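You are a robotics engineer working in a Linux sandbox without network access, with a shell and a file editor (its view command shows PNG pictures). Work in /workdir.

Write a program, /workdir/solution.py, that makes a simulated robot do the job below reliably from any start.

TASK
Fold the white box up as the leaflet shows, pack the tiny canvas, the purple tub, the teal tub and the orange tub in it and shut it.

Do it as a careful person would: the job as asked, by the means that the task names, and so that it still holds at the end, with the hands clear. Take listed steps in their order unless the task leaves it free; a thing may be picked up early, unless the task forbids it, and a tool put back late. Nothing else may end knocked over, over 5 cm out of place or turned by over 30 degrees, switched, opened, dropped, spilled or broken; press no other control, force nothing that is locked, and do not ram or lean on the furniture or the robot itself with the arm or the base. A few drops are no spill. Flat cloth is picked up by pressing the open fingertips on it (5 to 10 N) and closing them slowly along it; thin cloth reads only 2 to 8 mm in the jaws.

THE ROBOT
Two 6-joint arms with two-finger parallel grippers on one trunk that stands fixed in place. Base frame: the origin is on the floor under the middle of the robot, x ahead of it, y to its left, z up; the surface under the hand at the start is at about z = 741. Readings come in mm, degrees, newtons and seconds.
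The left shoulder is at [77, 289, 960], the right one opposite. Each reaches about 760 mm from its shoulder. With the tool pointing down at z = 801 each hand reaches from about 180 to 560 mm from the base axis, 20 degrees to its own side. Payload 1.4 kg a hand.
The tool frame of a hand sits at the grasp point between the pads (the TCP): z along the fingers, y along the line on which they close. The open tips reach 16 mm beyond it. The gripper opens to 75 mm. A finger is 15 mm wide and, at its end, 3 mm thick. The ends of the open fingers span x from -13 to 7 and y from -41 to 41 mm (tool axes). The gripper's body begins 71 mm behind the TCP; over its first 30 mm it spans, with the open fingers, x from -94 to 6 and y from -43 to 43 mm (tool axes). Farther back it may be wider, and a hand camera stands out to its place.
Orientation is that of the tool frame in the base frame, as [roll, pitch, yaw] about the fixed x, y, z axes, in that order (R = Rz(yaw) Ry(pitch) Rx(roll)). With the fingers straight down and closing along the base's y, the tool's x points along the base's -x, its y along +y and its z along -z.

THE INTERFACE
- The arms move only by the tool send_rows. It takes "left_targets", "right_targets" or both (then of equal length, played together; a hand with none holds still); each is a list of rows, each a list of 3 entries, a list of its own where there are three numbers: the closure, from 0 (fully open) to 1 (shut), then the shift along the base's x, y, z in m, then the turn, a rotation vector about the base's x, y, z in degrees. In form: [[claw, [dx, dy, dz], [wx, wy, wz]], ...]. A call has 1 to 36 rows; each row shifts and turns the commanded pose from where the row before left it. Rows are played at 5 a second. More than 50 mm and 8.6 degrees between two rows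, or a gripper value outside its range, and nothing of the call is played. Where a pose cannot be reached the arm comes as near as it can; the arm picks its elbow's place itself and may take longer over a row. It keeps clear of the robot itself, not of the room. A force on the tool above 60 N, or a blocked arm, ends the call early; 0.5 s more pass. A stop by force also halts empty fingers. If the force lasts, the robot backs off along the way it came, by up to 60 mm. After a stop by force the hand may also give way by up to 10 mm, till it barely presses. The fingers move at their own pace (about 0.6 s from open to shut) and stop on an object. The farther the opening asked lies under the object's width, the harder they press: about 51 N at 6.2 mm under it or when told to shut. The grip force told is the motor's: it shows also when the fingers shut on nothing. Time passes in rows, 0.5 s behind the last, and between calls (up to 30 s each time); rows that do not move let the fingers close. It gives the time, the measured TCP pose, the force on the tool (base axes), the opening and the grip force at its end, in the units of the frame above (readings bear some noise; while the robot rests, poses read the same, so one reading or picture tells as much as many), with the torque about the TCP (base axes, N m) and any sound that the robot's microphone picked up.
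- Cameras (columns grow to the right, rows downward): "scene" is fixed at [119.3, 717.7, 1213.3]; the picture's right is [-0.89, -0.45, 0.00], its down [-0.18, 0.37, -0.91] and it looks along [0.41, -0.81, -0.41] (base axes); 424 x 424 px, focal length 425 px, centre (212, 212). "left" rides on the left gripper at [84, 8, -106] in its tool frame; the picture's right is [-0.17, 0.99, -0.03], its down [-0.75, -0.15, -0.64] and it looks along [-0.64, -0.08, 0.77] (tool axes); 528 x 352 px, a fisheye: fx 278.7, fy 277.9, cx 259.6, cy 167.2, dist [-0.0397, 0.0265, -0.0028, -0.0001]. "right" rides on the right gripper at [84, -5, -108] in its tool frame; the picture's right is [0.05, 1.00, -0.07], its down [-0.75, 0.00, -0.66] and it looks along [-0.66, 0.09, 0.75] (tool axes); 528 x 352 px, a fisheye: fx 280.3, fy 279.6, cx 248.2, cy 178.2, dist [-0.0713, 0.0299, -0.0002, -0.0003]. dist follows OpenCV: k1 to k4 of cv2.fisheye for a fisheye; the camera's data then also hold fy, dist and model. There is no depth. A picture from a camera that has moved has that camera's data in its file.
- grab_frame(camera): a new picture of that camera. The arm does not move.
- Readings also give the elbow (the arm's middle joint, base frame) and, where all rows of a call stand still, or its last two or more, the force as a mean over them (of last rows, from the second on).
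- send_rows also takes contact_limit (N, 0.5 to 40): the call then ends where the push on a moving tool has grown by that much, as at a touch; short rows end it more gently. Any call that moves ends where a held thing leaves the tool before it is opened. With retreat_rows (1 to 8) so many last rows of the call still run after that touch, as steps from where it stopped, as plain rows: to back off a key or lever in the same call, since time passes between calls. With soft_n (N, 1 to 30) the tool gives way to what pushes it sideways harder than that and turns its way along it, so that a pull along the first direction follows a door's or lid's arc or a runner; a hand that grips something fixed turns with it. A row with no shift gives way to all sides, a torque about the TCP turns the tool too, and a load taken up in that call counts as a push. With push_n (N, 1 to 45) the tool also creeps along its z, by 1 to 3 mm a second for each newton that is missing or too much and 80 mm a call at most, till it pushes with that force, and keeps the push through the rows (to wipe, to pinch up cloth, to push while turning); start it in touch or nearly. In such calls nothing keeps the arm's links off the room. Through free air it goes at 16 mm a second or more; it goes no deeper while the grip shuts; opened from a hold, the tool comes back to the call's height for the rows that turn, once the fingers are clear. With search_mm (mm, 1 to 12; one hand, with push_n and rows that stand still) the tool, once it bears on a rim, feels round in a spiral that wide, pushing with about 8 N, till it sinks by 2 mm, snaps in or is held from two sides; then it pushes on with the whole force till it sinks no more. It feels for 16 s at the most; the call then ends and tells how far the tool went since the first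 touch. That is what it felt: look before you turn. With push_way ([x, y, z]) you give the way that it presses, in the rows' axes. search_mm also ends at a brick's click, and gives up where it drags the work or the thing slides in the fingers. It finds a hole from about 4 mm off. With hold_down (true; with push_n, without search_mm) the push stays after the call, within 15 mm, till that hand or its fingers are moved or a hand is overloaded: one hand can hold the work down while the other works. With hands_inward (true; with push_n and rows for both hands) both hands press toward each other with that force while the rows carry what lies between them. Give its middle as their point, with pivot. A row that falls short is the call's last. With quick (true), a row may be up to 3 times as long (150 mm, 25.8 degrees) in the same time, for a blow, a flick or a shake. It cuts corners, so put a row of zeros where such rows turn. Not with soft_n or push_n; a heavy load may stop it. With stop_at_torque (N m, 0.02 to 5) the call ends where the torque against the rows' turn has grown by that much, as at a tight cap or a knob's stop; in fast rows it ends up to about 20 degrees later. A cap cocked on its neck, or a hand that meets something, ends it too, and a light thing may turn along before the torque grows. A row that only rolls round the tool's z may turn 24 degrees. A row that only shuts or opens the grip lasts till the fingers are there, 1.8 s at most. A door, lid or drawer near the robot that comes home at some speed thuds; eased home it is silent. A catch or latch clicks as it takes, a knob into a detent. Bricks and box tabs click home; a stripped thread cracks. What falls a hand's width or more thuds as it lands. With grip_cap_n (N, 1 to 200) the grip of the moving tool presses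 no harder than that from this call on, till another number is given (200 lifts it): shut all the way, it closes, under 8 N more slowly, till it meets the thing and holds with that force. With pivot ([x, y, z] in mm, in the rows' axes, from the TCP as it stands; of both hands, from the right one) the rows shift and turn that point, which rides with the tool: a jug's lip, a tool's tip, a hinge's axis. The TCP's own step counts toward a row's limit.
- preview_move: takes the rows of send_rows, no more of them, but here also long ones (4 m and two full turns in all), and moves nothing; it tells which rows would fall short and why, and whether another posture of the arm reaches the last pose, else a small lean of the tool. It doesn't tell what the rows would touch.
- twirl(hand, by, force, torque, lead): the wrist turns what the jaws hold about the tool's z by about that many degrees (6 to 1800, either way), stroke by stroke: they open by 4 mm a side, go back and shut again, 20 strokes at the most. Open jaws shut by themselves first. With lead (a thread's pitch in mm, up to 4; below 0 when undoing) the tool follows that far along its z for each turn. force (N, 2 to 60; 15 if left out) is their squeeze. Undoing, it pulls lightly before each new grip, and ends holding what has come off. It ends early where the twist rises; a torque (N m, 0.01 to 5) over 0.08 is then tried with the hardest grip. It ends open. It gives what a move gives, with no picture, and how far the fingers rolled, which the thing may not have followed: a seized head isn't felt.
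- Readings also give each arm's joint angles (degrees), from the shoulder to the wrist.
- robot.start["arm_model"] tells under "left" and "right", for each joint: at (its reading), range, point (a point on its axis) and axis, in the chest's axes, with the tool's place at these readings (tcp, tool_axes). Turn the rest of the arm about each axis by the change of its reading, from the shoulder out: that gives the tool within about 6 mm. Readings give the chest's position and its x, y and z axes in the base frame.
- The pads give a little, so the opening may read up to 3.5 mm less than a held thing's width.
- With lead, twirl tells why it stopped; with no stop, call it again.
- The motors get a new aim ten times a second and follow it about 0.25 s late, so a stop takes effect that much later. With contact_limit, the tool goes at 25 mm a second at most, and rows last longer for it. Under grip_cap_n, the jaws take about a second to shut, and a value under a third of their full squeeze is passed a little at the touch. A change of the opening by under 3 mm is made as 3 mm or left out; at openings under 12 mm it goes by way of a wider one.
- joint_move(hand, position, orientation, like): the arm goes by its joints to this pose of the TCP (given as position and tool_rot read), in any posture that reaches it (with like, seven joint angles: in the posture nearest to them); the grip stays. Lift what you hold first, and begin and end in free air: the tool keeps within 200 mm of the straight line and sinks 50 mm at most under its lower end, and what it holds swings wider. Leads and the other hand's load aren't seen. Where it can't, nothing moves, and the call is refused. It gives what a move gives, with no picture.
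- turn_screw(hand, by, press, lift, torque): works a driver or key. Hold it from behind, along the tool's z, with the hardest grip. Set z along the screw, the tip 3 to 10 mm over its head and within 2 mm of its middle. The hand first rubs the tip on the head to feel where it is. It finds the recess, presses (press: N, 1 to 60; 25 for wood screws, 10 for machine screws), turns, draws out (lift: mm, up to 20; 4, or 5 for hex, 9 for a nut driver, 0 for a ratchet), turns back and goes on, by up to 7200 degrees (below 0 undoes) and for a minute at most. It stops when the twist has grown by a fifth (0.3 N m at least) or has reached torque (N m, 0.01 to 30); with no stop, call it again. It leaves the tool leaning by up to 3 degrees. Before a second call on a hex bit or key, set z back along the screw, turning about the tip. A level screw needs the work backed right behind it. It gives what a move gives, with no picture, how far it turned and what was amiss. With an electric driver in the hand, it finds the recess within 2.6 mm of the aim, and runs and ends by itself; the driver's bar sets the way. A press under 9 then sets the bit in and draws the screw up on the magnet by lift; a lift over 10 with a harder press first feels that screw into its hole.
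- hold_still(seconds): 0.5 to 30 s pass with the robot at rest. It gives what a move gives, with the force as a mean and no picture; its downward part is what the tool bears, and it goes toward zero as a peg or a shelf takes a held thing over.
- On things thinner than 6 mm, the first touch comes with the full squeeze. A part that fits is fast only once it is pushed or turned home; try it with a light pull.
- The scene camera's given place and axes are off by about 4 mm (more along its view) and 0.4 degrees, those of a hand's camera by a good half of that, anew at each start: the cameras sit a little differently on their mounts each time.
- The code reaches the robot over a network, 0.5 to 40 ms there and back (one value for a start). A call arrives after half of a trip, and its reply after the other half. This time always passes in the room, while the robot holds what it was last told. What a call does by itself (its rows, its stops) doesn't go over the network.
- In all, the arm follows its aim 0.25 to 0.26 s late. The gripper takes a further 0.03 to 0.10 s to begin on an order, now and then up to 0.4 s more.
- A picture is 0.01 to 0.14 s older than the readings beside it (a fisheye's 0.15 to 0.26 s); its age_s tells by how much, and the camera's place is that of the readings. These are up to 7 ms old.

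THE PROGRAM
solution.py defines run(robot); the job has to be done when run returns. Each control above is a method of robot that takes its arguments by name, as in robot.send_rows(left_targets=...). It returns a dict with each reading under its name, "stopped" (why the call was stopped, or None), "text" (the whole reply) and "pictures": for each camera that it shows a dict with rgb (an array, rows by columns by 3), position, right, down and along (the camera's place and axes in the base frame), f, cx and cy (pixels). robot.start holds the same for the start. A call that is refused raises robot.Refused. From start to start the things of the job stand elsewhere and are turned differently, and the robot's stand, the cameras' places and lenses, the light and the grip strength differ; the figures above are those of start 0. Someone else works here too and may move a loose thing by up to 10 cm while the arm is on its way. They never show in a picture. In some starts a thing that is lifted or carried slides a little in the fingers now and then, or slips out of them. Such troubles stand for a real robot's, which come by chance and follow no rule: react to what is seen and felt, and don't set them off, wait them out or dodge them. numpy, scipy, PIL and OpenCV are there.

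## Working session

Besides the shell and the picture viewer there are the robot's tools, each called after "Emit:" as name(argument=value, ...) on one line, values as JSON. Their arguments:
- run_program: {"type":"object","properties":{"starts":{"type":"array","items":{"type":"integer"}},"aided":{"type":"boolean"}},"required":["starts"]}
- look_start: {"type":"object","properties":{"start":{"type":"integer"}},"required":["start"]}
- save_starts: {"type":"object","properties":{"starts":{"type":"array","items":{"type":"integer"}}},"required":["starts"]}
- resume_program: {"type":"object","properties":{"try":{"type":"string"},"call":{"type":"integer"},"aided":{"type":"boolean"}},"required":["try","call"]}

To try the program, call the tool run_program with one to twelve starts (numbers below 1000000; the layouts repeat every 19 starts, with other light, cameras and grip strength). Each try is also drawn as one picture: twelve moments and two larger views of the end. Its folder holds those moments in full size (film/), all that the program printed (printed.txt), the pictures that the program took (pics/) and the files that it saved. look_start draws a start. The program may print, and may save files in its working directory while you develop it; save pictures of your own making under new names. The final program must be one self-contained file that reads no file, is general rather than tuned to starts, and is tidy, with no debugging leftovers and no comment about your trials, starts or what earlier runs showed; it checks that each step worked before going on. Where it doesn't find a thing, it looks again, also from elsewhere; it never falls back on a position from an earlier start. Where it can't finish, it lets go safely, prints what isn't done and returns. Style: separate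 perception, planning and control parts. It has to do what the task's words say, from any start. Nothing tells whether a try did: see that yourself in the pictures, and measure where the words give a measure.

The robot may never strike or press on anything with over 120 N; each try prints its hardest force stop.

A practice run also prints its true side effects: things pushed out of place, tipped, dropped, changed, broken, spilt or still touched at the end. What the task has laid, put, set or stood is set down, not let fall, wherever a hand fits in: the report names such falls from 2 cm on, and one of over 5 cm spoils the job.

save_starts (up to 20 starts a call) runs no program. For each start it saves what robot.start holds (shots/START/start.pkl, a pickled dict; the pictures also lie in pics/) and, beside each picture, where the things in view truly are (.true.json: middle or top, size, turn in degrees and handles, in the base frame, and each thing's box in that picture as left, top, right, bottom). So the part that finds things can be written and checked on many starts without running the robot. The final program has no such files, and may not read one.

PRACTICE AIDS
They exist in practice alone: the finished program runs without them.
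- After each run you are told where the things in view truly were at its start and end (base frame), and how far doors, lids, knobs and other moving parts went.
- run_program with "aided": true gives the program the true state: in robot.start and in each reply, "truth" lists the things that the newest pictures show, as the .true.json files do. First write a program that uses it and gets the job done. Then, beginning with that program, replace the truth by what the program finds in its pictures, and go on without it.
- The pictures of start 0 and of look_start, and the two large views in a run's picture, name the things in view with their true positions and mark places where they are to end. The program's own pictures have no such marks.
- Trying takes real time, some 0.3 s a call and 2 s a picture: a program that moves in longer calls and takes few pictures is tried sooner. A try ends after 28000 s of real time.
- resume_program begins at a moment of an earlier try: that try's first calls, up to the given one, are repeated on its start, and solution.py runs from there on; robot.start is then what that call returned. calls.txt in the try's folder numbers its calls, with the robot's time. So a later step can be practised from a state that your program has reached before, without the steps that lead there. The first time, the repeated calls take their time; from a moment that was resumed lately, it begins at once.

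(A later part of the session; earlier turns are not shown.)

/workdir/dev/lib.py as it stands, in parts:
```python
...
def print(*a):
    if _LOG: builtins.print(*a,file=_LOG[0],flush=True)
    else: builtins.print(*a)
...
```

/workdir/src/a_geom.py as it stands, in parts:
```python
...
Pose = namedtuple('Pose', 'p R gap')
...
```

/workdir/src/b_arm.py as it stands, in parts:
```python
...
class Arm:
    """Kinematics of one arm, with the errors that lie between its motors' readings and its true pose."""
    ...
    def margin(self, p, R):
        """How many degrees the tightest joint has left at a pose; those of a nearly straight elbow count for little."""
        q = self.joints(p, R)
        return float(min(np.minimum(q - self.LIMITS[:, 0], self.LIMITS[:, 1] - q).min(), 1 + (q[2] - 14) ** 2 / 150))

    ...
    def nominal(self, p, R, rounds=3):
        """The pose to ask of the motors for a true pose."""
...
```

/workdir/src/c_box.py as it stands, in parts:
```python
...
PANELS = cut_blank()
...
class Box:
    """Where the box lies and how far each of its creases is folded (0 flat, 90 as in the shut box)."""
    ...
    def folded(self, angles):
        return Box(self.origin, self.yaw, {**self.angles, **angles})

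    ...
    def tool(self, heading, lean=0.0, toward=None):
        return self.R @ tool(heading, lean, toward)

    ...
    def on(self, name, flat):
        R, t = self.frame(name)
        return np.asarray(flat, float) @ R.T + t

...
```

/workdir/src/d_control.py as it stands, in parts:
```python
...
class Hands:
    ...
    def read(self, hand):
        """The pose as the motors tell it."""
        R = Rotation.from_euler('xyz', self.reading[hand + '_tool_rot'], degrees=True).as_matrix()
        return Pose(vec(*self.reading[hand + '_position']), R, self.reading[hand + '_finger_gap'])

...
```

```bash
cd /workdir/dev; cat y.py n.py; cat P rs tr
```

```text
import zlib,base64
DRY=False; TRUTH=True; UNTIL=None; STATE=None; ONLY=None
def gauged(J):
    r=J.robot; b,tb=Box(*r.gauge[0]),Box(*r.gauge[1]); return Box(b.at(*tb.local(r.box.origin)),r.box.yaw+b.yaw-tb.yaw,r.box.angles)
def true_place(J,n):
    r=J.robot; b,tb=Box(*r.gauge[0]),Box(*r.gauge[1]); t=r.items[n]; return Place(b.at(*tb.local(vec(*t['centre'][:2],t['foot_top_z'][0]))),t['yaw']+b.yaw-tb.yaw)
def I(v): return ','.join(f'{x:.0f}' for x in np.ravel(v)).replace('-0','0')
_solve=Calibration.solve
def _s(C):
    b=_solve(C); r=C.hands.robot; r.gauge=((b.origin,b.yaw),(r.box.origin,r.box.yaw)); return b
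Calibration.solve=_s
_survey=Worker.survey
def _sv(J,hand,expected=None,*a,**k):
    bad=''
    try: _survey(J,hand,expected,*a,**k)
    except Trouble as e:
        bad=' LOST'
        if not TRUTH: log('  lost',J.robot.k); raise
    b,t=J.world.box,gauged(J); r=J.robot; A=lambda b,n:b.angles[n]+(n=='inner')*b.angles['top']
    pickle.dump(dict(k=r.k,hand=hand,expected=expected,before=getattr(J,'before',None),true=(t.origin,t.yaw,t.angles)),r.g); r.g.flush(); J.before=(t.origin,t.yaw,t.angles)
    log(f"  s{r.k} {I(t.origin[:2])}/{t.yaw:.0f} e{I((b.origin-t.origin)[:2])}",*[f"{short(n)}={A(t,n):.0f}"+(f"({A(b,n)-A(t,n):+.0f})" if abs(A(b,n)-A(t,n))>2.5 else '') for n in NAMES if n!='top' and (n in (expected or ()) or abs(A(b,n)-A(t,n))>6)],bad,*['TILT']*(r.tilt>3))
    if TRUTH: J.world.box=t.moved(b.origin,b.yaw) if norm(b.origin-t.origin)<4 and abs(b.yaw-t.yaw)<1.5 else t
    return J.world.box
Worker.survey=_sv
_carry=Carrier.carry
def _c(J,P):
    n=P.name; was=J.world.things[n].p; _carry(J,P); t=true_place(J,n)
    log(f"  {n[:4]} {P.hand[0]}{np.degrees(np.arccos(-P.take.R[2,2])):.0f} {I(was[:2])}>{I(P.goal.p[:2])} c{P.cost:.0f} off {I(t.p-P.goal.p)} e{I((J.world.things[n].p-t.p)[:2])}",*[f"TILT{J.robot.items[n]['tilt']}"]*(J.robot.items[n]['tilt']>3))
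Carrier.carry=_c
def save_state(J,name):
    W=J.world; r=J.robot; B=lambda b:b and (b.origin,b.yaw,b.angles)
    D=dict(step=name,n=r.n,errors={h:J.arms[h].errors for h in HANDS},scene=J.hands.scene_errors,sent={h:tuple(J.hands.sent[h]) for h in HANDS},box=B(W.box),work=B(J.work),table=W.table and W.table.__dict__,
           things={k:tuple(v) for k,v in W.things.items()},spy=dict(angles=r.angles,items=r.items,z=r.z,gauge=getattr(r,'gauge',None)),spybox=B(r.box))
    open(f'state_{name}.txt','w').write(f'{r.n} '+base64.b64encode(zlib.compress(pickle.dumps(D))).decode())
def load_state(J,text):
    D=pickle.loads(zlib.decompress(base64.b64decode(text))); W=J.world; r=J.robot
    for h in HANDS: J.arms[h].errors=D['errors'][h]; J.hands.sent[h]=Pose(*D['sent'][h])
    J.hands.scene_errors=D['scene']; W.box=Box(*D['box']); J.work=Box(*D['work']); W.table=Table.__new__(Table); W.table.__dict__=D['table']; W.things={k:Place(*v) for k,v in D['things'].items()}
    r.__dict__.update(D['spy']); r.box=Box(*D['spybox']); r.n=D['n']; return D['step']
def run(robot):
    _LOG.append(open('log.txt','w')); r=Spy(robot); r.g=open('surveys.bin','wb'); J=Folder(r); r.J=J; t0=time.time(); steps=J.steps()
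    if STATE: first=load_state(J,STATE); steps=steps[[s.__name__ for s in steps].index(first):]
    try:
        for s in steps:
            if ONLY and s.__name__ not in ONLY: continue
            save_state(J,s.__name__); log(f"{s.__name__} #{r.n} t{J.hands.reading['t']:.0f}"); s()
            if s.__name__=='look_round': log('  work',I(J.work.origin),'box',I(J.world.box.origin),*[n for n in THINGS if n not in J.world.things])
            if s.__name__==UNTIL: break
        log(f"END #{r.n} t{J.hands.reading['t']:.0f} real {time.time()-t0:.0f}")
    except Exception as e:
        log('ERR',f'#{r.n} k{r.k}',repr(e),*[f'{f.name}:{f.lineno}' for f in traceback.extract_tb(e.__traceback__)[1:]])
        if not DRY: [J.view(c) for c in CAMERAS]
_cr=Folder.crease
def _cr2(J,st,*a): log('  *',short(st.name),st.hand[0],st.along,st.slant,Astride(J.space(st.hand),J.world.box,st,25).most_lean()); _cr(J,st,*a)
Folder.crease=_cr2
_travel=Worker.travel
def _t(J,hand,goal,rest=1,**k):
    try: _travel(J,hand,goal,rest,**k)
    except Trouble as e:
        if 'free way' in str(e):
            S=J.space(hand,**k)
            for nm,p in (('from',J.hands.aim(hand)),('to',goal)):
                o=[]
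                for z in (0,30,60,90):
                    q=shifted(p,Z*z); C=S.arm.capsules(q); o.append(I([S.arm.margin(*S.arm.nominal(q.p,q.R)),capsule_gap(C,S.other),body_gap(C),point_gap(C,S.obstacles)]))
                log('  ',nm,I(p.p),'joint,other,body,obst',*o)
        raise
Worker.travel=_t
_ps=side_angle
def side_angle(b,p):
    a=_ps(b,p) if not DRY else 180; log(f'  @{a:.0f}'); return a
TRACE=(); PICS=False; SHOW=()
_send=Hands.send
def _sd(H,poses,options):
    try: _send(H,poses,options)
    finally:
        r=H.robot; fr=[f for f in traceback.extract_stack() if 'solution' in f.filename and f.name not in('<module>','run','_sd','send','play','move','move_both','grip') and f.name[0]!='_']
        if getattr(r,'gauge',None) and not DRY:
          on=any(f.name in TRACE for f in fr) and fr[-1].name not in ('travel','settle')
          if on and PICS: [r.J.view(c) for c in (poses if PICS is True else PICS)]
          b=gauged(r.J)
          for h in poses:
            p=H.pose(h); t=[b.local(p.p+p.R@vec(0,s*(p.gap/2+1.5),16)) for s in (-1,1)]; F=lambda v:','.join(f'{x:.1f}' for x in v)
            line=f"#{r.n} k{r.k} {fr[-1].name}:{fr[-1].lineno} {h[0]} {F(t[0])} {F(t[1]) if p.gap>3 else ''} g{p.gap:.1f}/{H.sent[h].gap:.0f} f{H.reading[h+'_grip_force']:.0f} F{I(H.force(h))}"+' click'*H.reading['text'].count('click')+' left'*('left the tool' in H.reading['text'])
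            print(line,'q'+I(H.reading[h+'_joint angles']),file=open('trace.txt','a'))
            if on: log(line,*[f'{short(n)}={r.angles.get(n,0):.0f}' for n in SHOW])
Hands.send=_sd

# ---- dev harness
import pickle, builtins, glob, traceback, time, sys
np.set_printoptions(precision=1,suppress=True,linewidth=220)
_LOG=[]
def log(*a): builtins.print(*a,**(dict(file=_LOG[0],flush=True) if _LOG else {}))
TRUE={'far side':'left side','near side':'right side','far front ear':'left front ear','near front ear':'right front ear','far back ear':'left back ear','near back ear':'right back ear','front':'front wall','top':'wall top','inner':'inner wall','back':'back wall','lid':'lid','flap':'lid flap','far wing':'left lid wing','near wing':'right lid wing'}
def short(n): return ''.join(w[0] for w in n.split()) if ' ' in n else n
class Spy:
    def __init__(s,r):
        s.r=r; s.start={k:v for k,v in r.start.items() if k!='truth'}; s.Refused=r.Refused; s.n=0; s.angles={}; s.box=None; s.items={}; s.fresh=set(); s.tilt=0; s.z=None; s.k=0; s.note(r.start); s.f=open('shots.bin','wb')
    def note(s,o):
        T={t['name'].replace('white box ',''):t for t in o.get('truth') or []}
        for k,v in TRUE.items():
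            if v in T: s.angles[k]=T[v]['now']; s.fresh.add(k)
        for k,t in T.items():
            if 'tub' in k or 'canvas' in k or 'leaflet' in k: s.items[k]=t
        if s.box and 'back wall' not in T:
            if 'lid' in T:
                q=s.box.local(vec(*T['lid']['pivot'])); s.angles['back']=atan2(q[2]-.8,-79.7-q[1]) if 'white box' in T and q[2]>6 else s.angles.get('back',0)
        if 'white box' in T:
            t=T['white box']; s.tilt=t['tilt']; s.fresh.add('floor')
            if s.z is None: s.z=t['centre'][2]-.8
            b=Box((0,0,0),0,s.angles); A=[vec(0,0,0)];B=[t['centre']]
            for k,v in TRUE.items():
                if v in T and 'wing' not in k and 'ear' not in k: A.append(b.hinge(k)[0]);B.append(T[v]['pivot'])
            A,B=np.array(A)[:,:2],np.array(B)[:,:2]; a,c=A-A.mean(0),B-B.mean(0); y0=wrap(t['yaw']+180)
            y=atan2(np.sum(a[:,0]*c[:,1]-a[:,1]*c[:,0]),np.sum(a*c)) if len(A)>2 else y0; y=np.clip(y,y0-.5,y0+.5)
            c=np.clip(B.mean(0)-rot_z(y)[:2,:2]@A.mean(0),B[0]-.5,B[0]+.5); s.box=Box((*c,s.z),y,s.angles)
        elif s.box: s.box=s.box.folded(s.angles)
        s.T=T
    def send_rows(s,**k):
        s.n+=1; s.fresh=set(); o=s.r.send_rows(**k)
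        extra=[l for l in o['text'].split('\n') if not l.startswith(('left_','right_','chest','t:')) and 'joints allow' not in l]
        if extra and 'left the tool' not in str(extra): log(f'  #{s.n}',str(extra)[:170])
        o.pop('truth',None); return o
    def hold_still(s,**k): s.n+=1; return s.r.hold_still(**k)
    def grab_frame(s,camera):
        s.n+=1; o=s.r.grab_frame(camera=camera); s.note(o); o.pop('truth',None); return o
_view_init=View.__init__
def _vi(v,name,pic,H):
    _view_init(v,name,pic,H); s=H.robot; v.k=s.k; s.k+=1
    tag='/'.join(f.name for f in traceback.extract_stack()[:-1] if f.name not in('<module>','run','view','<listcomp>','main','w') and 'solution' in f.filename)
    pickle.dump(dict(cam=name,pic=pic,tag=tag,n=s.n,o={k:x for k,x in H.reading.items() if k not in('pictures','text','truth')},sent={h:tuple(H.sent[h]) for h in HANDS},T=s.T,box=s.box and (s.box.origin,s.box.yaw,dict(s.angles)),items=dict(s.items),
        extra={**{h:H.arms[h].errors for h in HANDS},'scene':H.scene_errors},gauge=getattr(s,'gauge',None)),s.f); s.f.flush()
View.__init__=_vi
#!/bin/bash
# physical summary
./L "$@" | grep -v "^look\|^calib" | sed -E 's/\([+-][0-9]+\)//g; s/ e-?[0-9]+,-?[0-9]+//g; s/ inner=1[78][0-9]//g; s/ LOST//g; s/ t[0-9]+//; s/ +/ /g' | python3 -c "
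import sys,re
last=None
def f(m):
    global last
    p=[int(x) for x in m.groups()[1:]]; show=last is None or max(abs(a-b)*w for a,b,w in zip(p,last,(1,1,2)))>3
    if show: last=p
    return m.group(0) if show else m.group(1)
print(re.sub(r'(s\d+) (\d+),(-?\d+)/(-?\d+)',f,sys.stdin.read()).replace(' | ','|'))"
#!/bin/bash
# rs RUN START STEP "extra python"
f=$(ls -d ../runs/$(printf %03d $1)_start$2)/state_$3.txt; echo "STATE='$(cut -d' ' -f2 $f)'; $4" > /tmp/st.py; ./mk y.py /tmp/st.py; echo call $(cut -d' ' -f1 $f)
#!/bin/bash
# tr RUN START FROM TO
awk -v a=$3 -v b=$4 '{n=substr($1,2)+0; if(n>=a&&n<=b){$2="";$NF="";print}}' ../runs/$(printf %03d $1)_start$2/trace.txt | sed -E 's/:[0-9]+ / /; s/\.[0-9]([, ])/\1/g; s/ +/ /g' | uniq
```

```bash
cd /workdir/dev; ./P 65 1; echo; ./P 65 15; echo; ./P 65 9; ./tr 65 9 470 492
```

```text
== 1
make_room #33|tiny r24 536,-9>600,-220 c2 off 1,0,0|teal r24 560,-91>528,-292 c2 off 0,1,0|oran r24 436,116>612,-328 c2 off -3,0,0|purp r50 459,250>480,-364 c5 off 1,1,0
fold_first_side #99|* fs l 0 0 40|s29 269,83/4|s32 fs=10|s35 260,83/3 fs=27 
draw_box #122|s38 358,63/2 fs=48|s41 fs=50|s44 fs=51|s47 fs=51|s50 fs=51 
ERR #198 k50 Trouble('the box could not be drawn to its work place') draw_box:1576


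== 15
make_room #33|teal r36 667,-136>624,-268 c4 off 4,-1,0|oran l36 668,208>612,236 c4 off -1,0,0|purp r45 664,-50>564,-340 c4 off 4,-2,0|tiny l45 661,31>528,-4 c4 off 3,-2,2|tiny r24 528,-4>468,-388 c2 off 63,382,2|tiny r24 531,-3>468,-388 c2 off -1,0,0
fold_first_side #135|* ns r -45 24 32|s35 481,25/-4|s38 ns=14|s41 488,25/-5 ns=24 
draw_box #157|s44 421,66/-2 ns=46|s47 424,64/-4 flap=0 ns=49|s50 flap=0 ns=50|s53 419,63/-3 ns=51|s56 ns=51 
ERR #226 k56 Trouble('the box could not be drawn to its work place') draw_box:1576


== 9
make_room #33|teal l36 636,117>576,260 c4 off 1,1,0|tiny r45 663,-49>612,-244 c4 off 4,0,0|purp l53 751,263>600,-136 c5 off -1,1,0
fold_first_side #98|* ns r 0 24 44|s27 418,13/-10|s30 412,15/-9 ns=19|s33 417,13/-9 ns=35 
draw_box #120|s36 402,62/-0 ns=47 
fold_sides #160|* ns l 0 24 44|s51|s54 ns=73|* fs l -45 0 56|s57|s60 fs=5|s63 fs=5|s66 fs=24|s69 fs=48|s72 fs=74|@142|@146|@149|@150|@152|s75 fs=90 ffe=-14 fbe=-15|@143|@145|@148|@148|@149|@151|@151|@152|s78 ns=91 nfe=-15 nbe=-15 
fold_back_ears #262|s81 403,61/-2 fbe=88|s84 398,60/-3 nbe=91 
fold_front_ears #292|* top l -35 0 52|s87|s90 inner=7|s93 inner=8|s96 inner=17|s99 389,60/3 ffe=84|s102 nfe=86 
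fold_front #354|s105|#383 ['heard: click, click']|s108 front=90 
fold_lid_flaps #393|* flap r 0 0 52|s111|s114 flap=18|s117 flap=54|* nw r -16 0 36|s120|s123 nfe=90 nw=14|s126 nw=33|s129 nw=86|* fw r 16 0 56|s132|s135 fw=20|s138 fw=86 
raise_back #472|s141 back=16 lid=-14
pack #491|s144 nfe=90|tiny r24 612,-244>415,36 c2 off 2,-2,0|purp r24 603,-136>417,97 c2 off -1,-5,0|teal l0 576,261>354,94 c0 off 3,-1,0|oran l24 625,188>345,33 c2 off 343,134,-2|oran l36 682,167>345,33 c4 off -1,-3,0
shut #575|s156 
ERR #582 k156 Trouble('the lid does not stand off the table') shut:1823 reach_under_lid:1803

#473 travel l -39,61,65 -38,95,65 g30.7/30 f0 F0,0,0 
#474 hang_free l -38,61,65 -38,95,65 g30.7/30 f0 F0,0,0 
#475 approach l -37,61,29 -37,94,29 g30.7/30 f0 F-1,0,0 
#476 raise_back l -36,73,29 -36,82,29 g5.9/0 f32 F0,0,1 
#477 raise_back l -36,74,29 -36,83,29 g5.9/0 f32 F0,0,7 
#478 travel r -59,-192,60 -102,-192,59 g39.9/40 f0 F0,0,1 
#479 approach r -59,-170,9 -102,-170,9 g39.9/40 f0 F0,-1,0 
#480 raise_back r -80,-170,9 g1.0/0 f52 F0,0,1 
#481 raise_back r -82,-127,82 g1.0/0 f52 F-1,-4,-1 
#482 raise_back r -82,-150,62 g1.0/0 f52 F0,-1,-2 
#483 raise_back r -61,-149,62 -104,-149,62 g40.3/40 f0 F0,0,0 
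#484 raise_back r -58,-154,115 -101,-154,115 g40.3/40 f0 F-1,0,-1 
#485 raise_back r -41,-154,116 -118,-154,115 g74.9/75 f0 F-1,0,-1 
#486 raise_back l -38,61,30 -37,94,30 g30.0/30 f0 F0,0,0 
#487 rise l -36,61,70 -36,94,70 g30.0/30 f0 F1,0,-2 
#488 travel l -18,243,180 58,238,180 g74.6/75 f0 F0,0,-1 
#492 travel r -53,-478,153 -76,-403,152 g74.9/75 f0 F1,-1,0 
```

```bash
cd /workdir; cat src/a_geom.py | sed -n 15,99p; cat src/g_plan.py; sed -n 60,157p src/b_arm.py
```

```text
from scipy.spatial import ConvexHull
from scipy.spatial.transform import Rotation

HANDS = ('left', 'right')
OTHER = {'left': 'right', 'right': 'left'}
Pose = namedtuple('Pose', 'p R gap')


class Trouble(Exception):
    """A step could not be done."""


# ======================================================================================== geometry

def vec(*values):
    return np.array(values, float)


X, Y, Z = np.eye(3)
DOWN = np.diag([-1.0, 1.0, -1.0])


def sin(angle):
    return np.sin(np.radians(angle))


def cos(angle):
    return np.cos(np.radians(angle))


def atan2(y, x):
    return np.degrees(np.arctan2(y, x))


def wrap(angle, period=360.0):
    return (angle + period / 2) % period - period / 2


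def norm(v):
    return np.linalg.norm(v, axis=-1)


def unit(v):
    return v / np.maximum(norm(v), 1e-9)[..., None]


def rot_x(angle):
    c, s = cos(angle), sin(angle)
    return np.array([[1, 0, 0], [0, c, -s], [0, s, c]])


def rot_y(angle):
    c, s = cos(angle), sin(angle)
    return np.array([[c, 0, s], [0, 1, 0], [-s, 0, c]])


def rot_z(angle):
    c, s = cos(angle), sin(angle)
    return np.array([[c, -s, 0], [s, c, 0], [0, 0, 1]])


def rot(turn):
    return cv2.Rodrigues(np.radians(np.asarray(turn, float)))[0]


def turn_of(R):
    return Rotation.from_matrix(R).as_rotvec(degrees=True)


def tool(heading, lean=0.0, toward=None):
    """A downward tool whose fingers' slanted backs face `heading` and whose tips lean `toward` an azimuth."""
    toward = heading if toward is None else toward
    return rot_z(toward) @ rot_y(-lean) @ rot_z(heading - toward) @ DOWN


def segment_distance(a0, a1, b0, b1):
    u, v, w = a1 - a0, b1 - b0, a0 - b0
    uu, vv, uv = (u * u).sum(-1) + 1e-9, (v * v).sum(-1) + 1e-9, (u * v).sum(-1)
    uw, vw = (u * w).sum(-1), (v * w).sum(-1)
    s = np.clip((uv * vw - uw * vv) / (uu * vv - uv * uv + 1e-9), 0, 1)
    t = np.clip((uv * s + vw) / vv, 0, 1)
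    s = np.clip((uv * t - uw) / uu, 0, 1)
    return norm(w + u * s[..., None] - v * t[..., None])




# ======================================================================================== planning

BODY = vec(160, 785, 860)  # the robot's own shelf: how far ahead it reaches, and between which heights
MAST = 110.0  # a hand stays ahead of the robot's mast


def capsule_gap(a, b):
    return (segment_distance(a[:, None, :3], a[:, None, 3:6], b[:, :3], b[:, 3:6]) - a[:, None, 6] - b[:, 6]).min()


def body_gap(capsules):
    points = np.linspace(capsules[:, :3], capsules[:, 3:6], 5)
    height = np.maximum(np.maximum(BODY[1] - points[..., 2], points[..., 2] - BODY[2]), 0)
    return (np.hypot(np.maximum(points[..., 0] - BODY[0], 0), height) - capsules[:, 6]).min()


def point_gap(capsules, points):
    along, to = capsules[:, 3:6] - capsules[:, :3], points[:, None] - capsules[:, :3]
    part = np.clip((to * along).sum(-1) / ((along * along).sum(-1) + 1e-9), 0, 1)
    return (norm(to - part[..., None] * along) - capsules[:, 6]).min(initial=99.0)


def lowest(capsules):
    return (np.minimum(capsules[:, 2], capsules[:, 5]) - capsules[:, 6]).min()


class Space:
    """The room that one hand has, between the robot itself, the table and what stands on it."""

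    def __init__(self, hands, hand, obstacles, level, load=None, alone=False):
        self.arm, self.obstacles, self.level, self.load = hands.arms[hand], obstacles, level, load
        other = hands.arms[OTHER[hand]]
        poses = [rest_pose(other, level)] if alone else [hands.aim(OTHER[hand]), hands.pose(OTHER[hand])]
        self.other = np.vstack([other.own_bulk(pose) for pose in poses])

    def freedom(self, pose):
        """How far a pose is from the joints' limits, the robot's body and its other arm; below 0 it can't be had."""
        asked = Pose(*self.arm.nominal(pose.p, pose.R, 2), pose.gap)
        capsules = self.arm.capsules(asked)
        return min(capsule_gap(capsules, self.other) - 5, body_gap(capsules) - 3, (self.arm.margin(asked.p, asked.R) - 1) * 10)

    def fit(self, pose):
        """The room for a hand at work, whose fingers may come close to things."""
        capsules = self.arm.capsules(pose)
        return min(self.freedom(pose), point_gap(capsules[:6], self.obstacles) + 2, point_gap(capsules[6:], self.obstacles) - 4)

    def room(self, pose):
        """The room for a hand on its way, with what it holds."""
        capsules = self.arm.capsules(pose)
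        load = [np.r_[np.tile(pose.p + pose.R @ self.load[:3], 2), self.load[3]]] if self.load is not None else []
        return min(self.freedom(pose), point_gap(np.vstack([capsules, *load]), self.obstacles) - 12, lowest(capsules) - self.level - 12,
                   capsules[:12, [0, 3]].min() - MAST)

    def joint_way(self, start, goal):
        first, last = self.arm.joints(start.p, start.R), self.arm.joints(goal.p, goal.R)
        count = int(max(norm(goal.p - start.p) / 35, abs(last - first).max() / 7, norm(turn_of(goal.R @ start.R.T)) / 7)) + 1
        return [Pose(*self.arm.chain(q)[:2], goal.gap) for q in np.linspace(first, last, count + 1)[1:]]

    def way(self, start, goal):
        """Poses that lead up, across and down to the goal, and how much room they leave."""
        chance, arm, best = np.random.default_rng(0), self.arm, (None, -np.inf)
        for attempt in range(100):
            if attempt < 4:
                heights = [max(start.p[2], goal.p[2]) + 25 * attempt] * 2 if attempt else [start.p[2], goal.p[2]]
            else:
                heights = self.level + chance.uniform(85, 130 + 2 * attempt, 2)
            up, over = (arm.raised(pose, z - pose.p[2]) if z > pose.p[2] else pose for pose, z in zip((start, goal), heights))
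            stops = []
            if attempt > 7 and attempt % 4:
                aside = chance.normal(size=(2, 3)) * [50, 60, 20] + vec(-15, 110 * arm.side, 15)
                stops = [shifted(pose, shift) for pose, shift in zip([[up], [over], [up, over]][attempt % 4 - 1], aside)]
            elif attempt > 7:
                q = (arm.joints(up.p, up.R) + arm.joints(over.p, over.R)) / 2 + chance.normal([-15, -10, 0, 0, 0, 0], [15, 12, 12, 15, 15, 30])
                stops = [Pose(*arm.chain(np.clip(q, arm.LIMITS[:, 0] + 6, arm.LIMITS[:, 1] - 6))[:2], goal.gap)]
            if any(arm.margin(pose.p, pose.R) < 4 for pose in stops):
                continue
            way = [up]
            for pose in stops + [over]:
                way += self.joint_way(way[-1], pose)
            room = min(self.freedom(pose) for pose in between(start, up, 25) + between(goal, over, 25))
            for pose in way + [up._replace(gap=goal.gap)]:
                room = min(room, self.room(pose)) if room > best[1] else room
            if room > best[1]:
                best = way + [goal], room
            if room > 0:
                break
        return best


def rest_pose(arm, level):
    return Pose(vec(340, 380 * arm.side, level + 170), tool(-20 * arm.side, 15), OPEN)


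def roomiest(rate, options, enough):
    """The first option that rates well enough, or else the best one; with its rating."""
    best = None, -np.inf
    for option in options:
        best = max(best, (option, rate(option)), key=lambda pair: pair[1])
        if best[1] >= enough:
            break
    return best


def watch_poses(target, heading, distance):
    """Poses from which the hand's camera has a point in view, just in front of the fingertips."""
    for turn, lean, more in product((0, 20, -20, 45, -45), (25, 12, 35), (0, 70, -50)):
        R = tool(heading + turn, lean)
        yield Pose(target - R @ (vec(84, 0, -107) + vec(-0.5, 0, 0.866) * (distance + more)), R, OPEN)

    def margin(self, p, R):
        """How many degrees the tightest joint has left at a pose; those of a nearly straight elbow count for little."""
        q = self.joints(p, R)
        return float(min(np.minimum(q - self.LIMITS[:, 0], self.LIMITS[:, 1] - q).min(), 1 + (q[2] - 14) ** 2 / 150))

    def reaches(self, pose, margin=1.0):
        return self.margin(*self.nominal(pose.p, pose.R)) > margin

    def raised(self, pose, height):
        """A pose moved up, with the tool leaning outward as far as the arm's length asks for it."""
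        pose, azimuth = shifted(pose, Z * height), self.azimuth(pose.p)
        leaning = (turned(pose, pose.p + pose.R[:, 2] * TIP_REACH, vec(sin(azimuth), -cos(azimuth), 0) * lean) for lean in range(0, 25, 4))
        return next((pose for pose in leaning if self.reaches(pose, 2.7)), pose)

    def azimuth(self, p):
        return atan2(p[1] - self.base[1], p[0] - self.base[0])

    def loaded_joints(self, p, R, aim=None):
        """The joint angles for a pose, and the torques (N m) on two wrist joints: of weight, and of a missed aim."""
        q = self.joints(p, R)
        _, _, at, axes = self.chain(q)
        masses = [(0.45, (at[3] + at[4]) / 2), (0.4, at[4] + R[:, 2] * 10), (0.7, at[4] + R[:, 2] * 80)]
        levers = [sum(kg * (middle - at[j]) for kg, middle in masses[j - 3:]) for j in (3, 4)]
        torques = 9.81e-3 * vec(*(lever[0] * axis[1] - lever[1] * axis[0] for lever, axis in zip(levers, axes[3:5])))
        if aim is not None:
            torques += ((q - self.joints(aim.p, aim.R)) * self.STIFFNESS)[3:5]
        return q, torques

    def bent(self, q, torques, errors):
        """Where the tool truly is at these joint readings, for a set of errors."""
        q = q + errors[:6]
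        q[3:5] += errors[11:13] * torques
        p, R, at, _ = self.chain(q)
        p = p + errors[13:16] @ unit(np.diff(at[1:5], axis=0))
        tilt = rot_x(errors[9]) @ rot_y(errors[10])
        return self.base + errors[6:9] + tilt @ (p - self.base), tilt @ R

    def actual(self, p, R, aim=None):
        """The true pose for a pose that the motors read."""
        return self.bent(*self.loaded_joints(p, R, aim), self.errors)

    def pressing(self, pose, force, point=None, torque=(0, 0, 0)):
        """The aim with which the soft arm, held at a pose, exerts a force at a point (the fingertips if none)."""
        q = self.joints(*self.nominal(pose.p, pose.R))
        p, R, at, axes = self.chain(q)
        lever = pose.R[:, 2] * TIP_REACH if point is None else point - pose.p
        torques = (axes * (np.cross(p + lever - at, force) / 1000 + torque)).sum(1)
        bent_p, bent_R, _, _ = self.chain(q + torques * (1 / self.STIFFNESS + np.r_[0, 0, 0, self.errors[11:13], 0]))
        return Pose(pose.p + bent_p - p, bent_R @ R.T @ pose.R, pose.gap)

    def nominal(self, p, R, rounds=3):
        """The pose to ask of the motors for a true pose."""
        asked_p, asked_R = p, R
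        for _ in range(rounds):
            if self.margin(asked_p, asked_R) < -6:
                break
            true_p, true_R = self.actual(asked_p, asked_R)
            asked_p, asked_R = asked_p + p - true_p, R @ true_R.T @ asked_R
        return asked_p, asked_R

    def capsules(self, pose):
        """The arm's bulk at a pose: first both fingers (six capsules), then the gripper and the links."""
        p, R, gap = pose
        _, _, at, axes = self.chain(self.joints(p, R))
        ahead, fore = self.side * axes[4], unit(at[3] - at[2])
        frames = [(R, p + R[:, 1] * gap / 2), (R * [1, -1, 1], p - R[:, 1] * gap / 2), (R, p),
                  (np.c_[ahead, np.cross(ahead, R[:, 2]), -R[:, 2]], at[4]),
                  (np.c_[ahead, axes[3], unit(at[3] - at[4])], at[4]),
                  (np.c_[fore, axes[3], np.cross(fore, axes[3])], at[3])]
        parts = [np.array(part, float) for part in [self.FINGER, self.FINGER] + self.LINKS]
        return np.vstack([np.c_[c[:, :3] @ M.T + o, c[:, 3:6] @ M.T + o, c[:, 6]] for c, (M, o) in zip(parts, frames)])

    def own_bulk(self, pose):
        """The arm's capsules as the robot reckons them when it keeps clear of itself."""
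        return self.capsules(Pose(*self.nominal(pose.p, pose.R, 1), pose.gap))


def tips_at(point, R, gap):
    """The pose that puts the middle between the fingertips over a point, their lowest corner at its height."""
    corners = np.array([(x, y * (gap / 2 + FINGER_END), TIP_REACH) for x in (-6, 6.5) for y in (-1, 1)]) @ R.T
    return Pose(point - vec(*(R[:2, 2] * TIP_REACH), corners[:, 2].min()), R, gap)


def pad_at(point, R, gap, side):
    """The pose that puts the end of one pad at a point: the pad that lies toward `side` from the other."""
    return Pose(point - R @ vec(0, np.sign(R[:, 1] @ side) * gap / 2, TIP_REACH), R, gap)


def shifted(pose, shift):
    return pose._replace(p=pose.p + shift)


def turned(pose, pivot, turn):
    M = rot(turn)
    return Pose(pivot + M @ (pose.p - pivot), M @ pose.R, pose.gap)
```

```bash
cd /workdir/dev; for s in 0 4 11; do ./P 64 $s | grep -A4 "^raise_back" | grep -v ^pack; done; sed -n 1,60p ../src/b_arm.py
```

```text
raise_back #450|s134 back=-3 lid=18 flap=54|s137 back=10 lid=33 flap=54 
shut #558|s151|s154 392,70/5 back=40 lid=110 flap=54 fw=40 nbe=169 nw=103|s157 388,104/6 back=13 lid=73 flap=57 fbe=94 fw=-9 nbe=155 nw=90
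ERR #594 k157 Trouble('the lid does not stay shut') shut:1836

raise_back #471|s148 back=-3 lid=18 flap=56|s151 362,76/5 back=-3 lid=25 
shut #633|s179 365,78/3|s182 362,96/5 back=14 lid=122 flap=57 fw=53 nbe=147 nw=122|s185 358,137/8 back=15 lid=138 flap=58 fbe=172 fw=-75 nbe=172 nw=152
ERR #668 k185 Trouble('the lid does not stay shut') shut:1836

raise_back #466|s134 back=0 lid=15 flap=57|s137 back=20 lid=20 
shut #582|s151|s154 back=89 lid=53 flap=57|s157 back=90 lid=89 flap=91 fw=-13 
END #619 real 1092

# ======================================================================================= arm model

OPEN = 75.0
TIP_REACH = 16.0
FINGER_END = 3.0


class Arm:
    """Kinematics of one arm, with the errors that lie between its motors' readings and its true pose."""

    UPPER, FORE, DROP = 264.0, vec(245, 0, 60), 74.0
    WRIST_TO_TCP = vec(44, 0, 166.3)
    LIMITS = np.array([[-148, 173], [-88, 118], [17, 175], [-88, 88], [2, 178], [-118, 118]], float)
    STIFFNESS = vec(4.0, 5.0, 3.5, 0.22, 0.21, 0.17)  # N m for each degree that a motor is held off its aim
    # Errors: six joint offsets, shift and tilt of the base, sag of two wrist joints (degrees per N m),
    # three link lengths, shift and turn of the camera on its bracket.
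    ERROR_MEAN = np.r_[0, 0.8, np.zeros(8), -0.9, 0.65, 0.85, np.zeros(9)]
    ERROR_SPREAD = np.r_[.7, 1, 1, 1.5, 1.5, 1.5, 6, 3, 4, .4, .4, .2, .3, 1.5, 1.5, 1.5, 2.5, 2.5, 2.5, .4, .4, .4]
    # Capsules (two ends and a radius) in the frames of the fingers, the tool and the links behind it.
    FINGER = [(0, 1.5, 13, 0, 12, -62, 7), (-12, 3, 0, -45, 12, -45, 7), (0, 20, -68, -90, 20, -68, 12)]
    LINKS = [[(-20, 22, -88, -70, 22, -88, 24), (-20, -22, -88, -70, -22, -88, 24), (-6, -42, -82, -6, 42, -82, 12),
              (-44, 0, -100, -44, 0, -170, 36), (-10, 0, -131, 94, 0, -119, 16)],
             [(24, 0, -6, 0, 0, -6, 28)],
             [(71, 0, -3, 65, 0, 28, 34), (50, 0, 40, 0, 0, 74, 36)],
             [(11, 0, -2, -192, 0, 85, 48), (-275, 0, 32, -233, 0, 55, 80)]]

    def __init__(self, hand, chest):
        self.side = 1.0 if hand == 'left' else -1.0
        self.base = vec(*chest) + vec(60, 300 * self.side, 0)
        self.errors = self.ERROR_MEAN.copy()

    def chain(self, q):
        """The TCP, the tool's axes, and each joint's place and axis."""
        R = rot_z(-self.side * q[0])
        shoulder, pitch_axis = self.base + R[:, 0] * 20, R[:, 1]
        R = R @ rot_y(q[1])
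        elbow = shoulder + R[:, 2] * self.UPPER
        R = R @ rot_y(q[2] - 90)
        knuckle = elbow + R @ self.FORE
        R = R @ rot_y(q[3] - 90)
        wrist, tilt_axis = knuckle - R[:, 2] * self.DROP, self.side * R[:, 0]
        R = R @ rot_x(self.side * (q[4] - 90))
        roll_axis = self.side * R[:, 2]
        R = R @ rot_z(self.side * q[5]) @ DOWN
        return (wrist + R @ self.WRIST_TO_TCP, R, np.array([self.base, shoulder, elbow, knuckle, wrist, wrist]),
                np.array([-self.side * Z, pitch_axis, pitch_axis, pitch_axis, tilt_axis, roll_axis]))

    def joints(self, p, R):
        """The joint angles for a pose; beyond the arm's length the elbow comes out past its limit."""
        wrist = p - R @ self.WRIST_TO_TCP - self.base
        azimuth = atan2(wrist[1], wrist[0])
        M = rot_z(-azimuth) @ R @ DOWN
        tilt, pitch, roll = np.degrees(np.arcsin(np.clip(-M[1, 2], -1, 1))), atan2(M[0, 2], M[2, 2]), atan2(M[1, 0], M[1, 1])
        out, up = np.hypot(*wrist[:2]) - 20 + self.DROP * sin(pitch), wrist[2] + self.DROP * cos(pitch)
        fore = norm(self.FORE)
        bend = np.degrees(np.arccos(np.clip((out ** 2 + up ** 2 - self.UPPER ** 2 - fore ** 2) / (2 * self.UPPER * fore), -1, 1)))
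        shoulder = atan2(out, up) - atan2(fore * sin(bend), self.UPPER + fore * cos(bend))
        elbow = bend + atan2(self.FORE[2], self.FORE[0])
        return vec(-self.side * azimuth, shoulder, elbow, pitch - shoulder - elbow + 180, 90 + self.side * tilt, self.side * roll)
```

```bash
cd /workdir/dev; ./tr 65 1 122 152; echo; ./tr 65 15 157 187
```

```text
#123 travel r 70,-501,154 47,-426,154 g75.0/75 f0 F-2,1,-1 
#124 hang_free r 70,-501,154 47,-427,154 g75.0/75 f0 F-1,0,-1 
#125 travel l 92,-23,57 147,-22,35 g56.0/56 f0 F-2,1,-1 
#126 approach l 85,-21,29 140,-21,8 g56.0/56 f0 F0,0,2 
#127 settle l 83,-20,24 138,-20,3 g56.0/56 f0 F0,1,-1 
#128 draw_box l 92,-14,33 g1.1/0 f59 F2,-1,19 
#129 draw_box l 197,-45,39 g0.9/0 f59 F-2,1,2 
#130 settle l 198,-46,38 g0.9/0 f59 F-2,2,2 
#131 settle l 200,-48,37 g0.9/0 f59 F-3,2,5 
#132 draw_box l 181,-48,25 240,-51,25 g56.0/56 f0 F1,-1,0 
#133 rise l 181,-48,57 240,-50,57 g56.0/56 f0 F-1,0,-1 
#134 draw_box l 171,-48,60 249,-52,60 g75.0/75 f0 F-1,1,0 
#135 travel r 135,-267,183 58,-262,182 g75.0/75 f0 F0,0,0 
#139 travel r -19,-478,154 -43,-403,155 g75.0/75 f0 F0,-1,0 
#140 travel l 73,-21,53 132,-21,53 g56.0/56 f0 F3,-2,0 
#141 approach l 73,-23,25 132,-23,25 g56.0/56 f0 F0,1,1 
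#142 settle l 72,-21,20 131,-21,20 g56.0/56 f0 F1,-1,0 
#143 settle l 74,-22,22 133,-22,21 g56.0/56 f0 F0,1,0 
#144 draw_box l 103,-16,35 g0.9/0 f59 F-3,-1,19 
#145 draw_box l 101,-22,39 g0.9/0 f59 F-3,2,0 
#146 settle l 102,-20,37 g0.9/0 f58 F-3,1,3 
#147 settle l 103,-21,37 g0.9/0 f59 F-2,3,5 
#148 draw_box l 82,-22,26 141,-24,26 g56.4/56 f0 F-2,1,0 
#149 rise l 82,-23,59 141,-25,59 g56.4/56 f0 F1,0,-1 
#150 draw_box l 73,-23,61 151,-26,61 g75.0/75 f0 F-1,1,0 
#151 travel r 41,-241,181 -36,-238,181 g75.0/75 f0 F0,0,0 

#158 travel r -92,-450,155 -125,-379,154 g75.0/75 f0 F0,1,1 
#159 travel l -149,-20,32 -95,-20,56 g56.0/56 f0 F0,0,1 
#160 approach l -140,-20,5 -86,-20,29 g56.0/56 f0 F-1,1,0 
#161 settle l -139,-20,3 -85,-20,27 g56.0/56 f0 F0,0,1 
#162 draw_box l -110,-20,18 -103,-20,22 g5.2/0 f59 F-1,0,10 
#163 draw_box l -176,6,43 g1.0/0 f59 F2,-2,16 
#164 settle l -180,5,42 g1.1/0 f59 F2,2,23 
#165 settle l -180,5,42 g1.1/0 f59 F1,3,24 
#166 settle l -180,6,42 g1.1/0 f59 F1,2,25 
#167 draw_box l -224,1,23 -165,6,24 g55.9/56 f0 F0,0,1 
#168 rise l -224,0,56 -165,5,57 g55.9/56 f0 F1,0,0 
#169 draw_box l -233,0,56 -155,6,57 g74.9/75 f0 F0,0,-1 
#170 travel r -35,-204,182 -112,-211,182 g75.0/75 f0 F-2,0,-1 
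#174 travel r -44,-483,154 -74,-410,154 g75.0/75 f0 F1,0,1 
#175 travel l -135,-20,50 -76,-20,52 g55.9/56 f0 F-1,2,0 
#176 approach l -134,-20,21 -75,-20,23 g55.9/56 f0 F0,0,0 
#177 settle l -133,-21,20 -74,-21,22 g55.9/56 f0 F-2,1,1 
#178 draw_box l -100,-19,32 g1.1/0 f59 F0,0,24 
#179 draw_box l -119,-22,35 g1.1/0 f59 F0,0,2 
#180 settle l -122,-25,35 g1.1/0 f59 F-1,0,-1 
#181 draw_box l -156,-26,24 -97,-24,24 g55.7/56 f0 F1,0,0 
#182 rise l -156,-27,56 -97,-24,56 g55.7/56 f0 F0,-1,-1 
#183 draw_box l -166,-27,56 -88,-24,56 g74.7/75 f0 F0,0,-1 
#184 travel r 22,-241,183 -55,-243,183 g75.0/75 f0 F-2,0,-1 
```

```bash
cd /workdir/dev; ./tr 65 9 326 354; ./P 65 7;  ./P 65 2
```

```text
#329 travel l 71,114,61 121,101,72 g50.2/50 f0 F0,0,0 
#330 approach l 69,115,31 120,102,42 g50.2/50 f0 F0,0,0 
#331 settle l 73,114,30 123,101,41 g50.2/50 f0 F-1,1,0 
#332 fold_ear l 93,109,35 99,108,36 g3.3/0 f52 F1,0,3 
#333 fold_ear l 57,56,35 g1.7/0 f52 F-4,2,8 
#334 fold_ear l 57,56,35 g1.7/0 f52 F-3,2,7 
#335 fold_ear l 37,78,35 g1.0/0 f52 F-6,3,0 
#336 fold_ear l 56,57,36 52,90,36 g30.0/30 f0 F-1,1,0 
#337 rise l 58,55,70 53,88,69 g30.0/30 f0 F0,0,-1 
#338 fold_ear l 60,33,71 50,111,69 g74.9/75 f0 F0,0,-1 
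#342 travel l -69,111,70 -121,108,61 g49.8/50 f0 F1,-1,0 
#343 approach l -69,109,36 -122,107,36 g49.8/50 f0 F-1,1,0 
#344 settle l -66,110,36 -119,107,36 g49.8/50 f0 F-1,0,0 
#345 fold_ear l -88,109,36 g1.0/0 f52 F0,0,0 
#346 fold_ear l -77,44,35 g1.0/0 f52 F2,-1,-1 
#347 fold_ear l -55,70,36 g1.0/0 f52 F2,-1,0 
#348 fold_ear l -58,56,36 -54,89,36 g30.0/30 f0 F0,0,0 
#349 rise l -58,57,70 -55,90,70 g30.0/30 f0 F1,1,-1 
#350 fold_ear l -61,35,70 -53,112,70 g74.2/75 f0 F0,0,-1 
#354 lift_off r -7,-159,29 g0.0/0 f40 F0,0,0 
== 7
make_room #30|purp l0 480,-3>564,224 c0 off 2,-1,0|tiny r0 504,-187>456,-388 c1 off 44,289,0|tiny r0 499,-99>456,-388 c1 off 4,-1,0|oran r36 535,26>348,-400 c4 off -2,1,0
fold_first_side #94|* fs r -45 0 28|s30 266,-152/-37|s33 270,-154/-37 fs=18 
draw_box #110|s36 370,60/-1 fs=36|s39 376,62/2 fs=47 
fold_sides #167|* ns l 45 12 44|s54|s57 372,63/2 ns=18|s60 383,62/1 ns=35|s63 ns=74|* fs l 0 12 56|s66|s69 362,59/4 fs=72|@144|@147|@150|@152|s72 fs=90 ffe=-17 fbe=-17|@145|@147|@149|@150|@152|s75 ns=90 nfe=-16 nbe=-16 
fold_back_ears #250|s78 fbe=87|s81 361,54/3 nbe=90 
fold_front_ears #279|* top l -35 0 52|s84|s87 inner=1|s90 inner=0|s93 inner=12|s96 355,54/10 ffe=83|s99 350,55/11 nfe=87 
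fold_front #336|s102|#343 ["left hand out of reach, approached as far as the arm can: row 17 (row 17: the arm would meet the robot's body; short by 35.0 mm and 0.0 degrees)"]
ERR #343 k102 Trouble('a move ended early: out of reach') fold_front:1744 _t:1949 travel:1360 move:428 move_both:432 play:438 _sd:1966 send:504

== 2
make_room #33|tiny r24 589,-73>612,-184 c2 off -22,113,0|tiny r36 605,-71>612,-184 c4 off -2,3,1|oran r45 637,35>588,-280 c4 off 48,317,0|oran r45 638,33>588,-280 c4 off 6,2,1
fold_first_side #78|* ns l 0 0 44|s30 399,262/8|s33 ns=16|s36 409,262/7 ns=34 
draw_box #101|s39 390,72/2 ns=49|s42 ns=50 
fold_sides #160|* ns l 0 12 44|s57|s60 ns=71|* fs l -45 0 56|s63|s66 fs=18|s69 386,68/1 fs=38|s72 fs=79|@148|@151|@153|s75 fs=90 ffe=-14 fbe=-15|@146|@148|@150|@151|s78 ns=89 nfe=-13 nbe=-13 
fold_back_ears #239|s81 fbe=88|s84 381,65/1 nbe=90 
fold_front_ears #270|* top l -35 0 52|s87|s90 inner=9|s93 374,62/8 ffe=83|s96 nfe=86 
fold_front #312|from 386,-111,798 joint,other,body,obst 56,146,122,85 54,145,134,88 50,149,151,98 44,148,172,99|to 368,20,777 joint,other,body,obst 31,18,108,14 29,3,119,33 27,5,135,45 24,17,155,65
ERR #312 k96 Trouble('there is no free way for the right hand') fold_front:1740 hold_down:1394 press:1387 _t:1949 travel:1359
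```

```bash
cd /workdir/dev; cat p.py | head -40; cat sub.py; cat > /tmp/a.py <<'E'
exec(open('/workdir/dev/p.py').read())
for bx in (370,385,400):
  box=Box((bx,65,741),0,{'far side':90,'near side':90})
  for name,hand,goal in (('far back ear','right',165),('far front ear','left',158)):
    arm=Arm(hand,(0,0,960))
    side,end=np.sign(PANELS[name].pivot[:2])
    o=[]
    for lean in (0,4,8,12):
        m=[]
        for a in (-15,20,60,100,140,goal,goal+9):
            b=box.folded({name:a}); R=b.tool(side*end*(a-90),lean,0); P=Pose(b.on(name,(side*136.8,end*110,.8)),R,0)
            m.append(arm.margin(*arm.nominal(P.p,P.R)))
        o.append(','.join(f'{x:.0f}' for x in m))
    print(bx,name,*o,sep=' | ')
E
python3 /tmp/a.py
```

```text
import glob,pickle,time,sys,json
for _f in sorted(glob.glob('/workdir/src/[a-z]_*.py')): exec(compile(open(_f).read(),_f,'exec'))
from sheet import load,tile,rundir
np.set_printoptions(precision=1,suppress=True,linewidth=220)
def hands_for(o,errors=None,sent=None):
    class R: start=o
    H=Hands(R)
    if sent: H.sent={h:Pose(*sent[h]) for h in HANDS}
    for h in errors or ():
        if h=='scene': H.scene_errors=errors[h]
        else: H.arms[h].errors=errors[h]
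    return H
def view_of(s,errors=None): return View(s['cam'],s['pic'],hands_for(s['o'],errors or s.get('extra'),s.get('sent')))
def short(n): return ''.join(w[0] for w in n.split()) if ' ' in n else n
def draw(v,box,k=1.5):
    im=cv2.resize(v.rgb[:,:,::-1],None,fx=k,fy=k,interpolation=cv2.INTER_CUBIC); e=Edges(v,box,2); o,t=e.found()
    for uv,w in zip(e.uv,t/e.weight): cv2.circle(im,tuple(((uv+.5)*k*16-8).astype(int)),16,(0,200,0) if w>.4 else (0,0,255),-1,cv2.LINE_AA,4)
    return im if v.name=='scene' else im[::-1,::-1].copy()
def start_of(i):
    d=pickle.load(open(f'/workdir/shots/{i}/start.pkl','rb')); T={}
    for c in ('scene','left','right'):
        for t in json.load(open(f'/workdir/shots/{i}/pics/000_{c}.true.json'))['things']: T[t['name']]=t
    return d,T
ALL=(0,1,2,4,5,7,9,10,13,15,16,17)
def surveyed(st):
    D=pickle.load(open(f'/tmp/sv{st}.pkl','rb')); b=Box(*D['box']); tb=Box(*D['true'][:2]); V=[view_of(s,D['E']) for s in D['S']]
    return V,b,D['T'],lambda p:b.at(*tb.local(vec(*p)))
def sub(f,a,b,n=1):
    import glob
    f=glob.glob('/workdir/src/'+f+'*')[0] if '.' not in f or '_' in f[:2] else '/workdir/dev/'+f
    s=open(f).read(); assert a in s,(f,a); open(f,'w').write(s.replace(a,b,n))
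def cut(f,a,b,new):
    import glob
    f=glob.glob('/workdir/src/'+f+'*')[0]; s=open(f).read(); i=s.index(a); j=s.index(b,i) if b else len(s); open(f,'w').write(s[:i]+new+s[j:])Traceback (most recent call last):
  File "/tmp/a.py", line 1, in <module>
    exec(open('/workdir/dev/p.py').read())
    ~~~~^^^^^^^^^^^^^^^^^^^^^^^^^^^^^^^^^^
  File "<string>", line 3, in <module>
ModuleNotFoundError: No module named 'sheet'
```

```bash
cd /workdir/dev; PYTHONPATH=. python3 /tmp/a.py
```

```text
Traceback (most recent call last):
  File "/tmp/a.py", line 1, in <module>
    exec(open('/workdir/dev/p.py').read())
    ~~~~^^^^^^^^^^^^^^^^^^^^^^^^^^^^^^^^^^
  File "<string>", line 2, in <module>
  File "/workdir/src/a_geom.py", line 11, in <module>
    import cv2
ModuleNotFoundError: No module named 'cv2'
```

```bash
cd /workdir/dev; echo $PYTHONPATH; cat > py <<'E'
#!/bin/bash
# py: run stdin with p.py preloaded
cd /workdir/dev; (echo "exec(open('/workdir/dev/p.py').read())"; cat) > _tmp$$.py; python3 _tmp$$.py "$@"; rm _tmp$$.py
E
chmod +x py; tail -n +2 /tmp/a.py | ./py
```

```text
370 | far back ear | 14,12,11,12,15,8,-1 | 18,16,16,17,19,7,-2 | 23,21,20,22,24,7,-2 | 27,26,25,26,29,6,-3
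370 | far front ear | 36,34,33,34,36,30,21 | 37,40,39,39,41,29,20 | 37,46,44,45,47,29,20 | 38,51,50,50,46,28,19
385 | far back ear | 9,8,7,8,10,9,0 | 14,12,12,13,15,8,-1 | 19,17,16,17,20,8,-1 | 23,22,21,22,25,7,-2
385 | far front ear | 32,30,28,29,31,30,21 | 36,35,34,34,36,30,21 | 36,41,39,40,42,29,20 | 37,46,45,45,47,29,20
400 | far back ear | 5,4,3,4,6,8,1 | 10,8,7,9,11,9,0 | 15,13,12,13,16,9,-0 | 19,17,17,18,20,8,-1
400 | far front ear | 27,25,23,24,26,27,22 | 32,30,29,29,31,31,22 | 36,36,34,35,37,30,21 | 36,41,40,40,43,30,21
```

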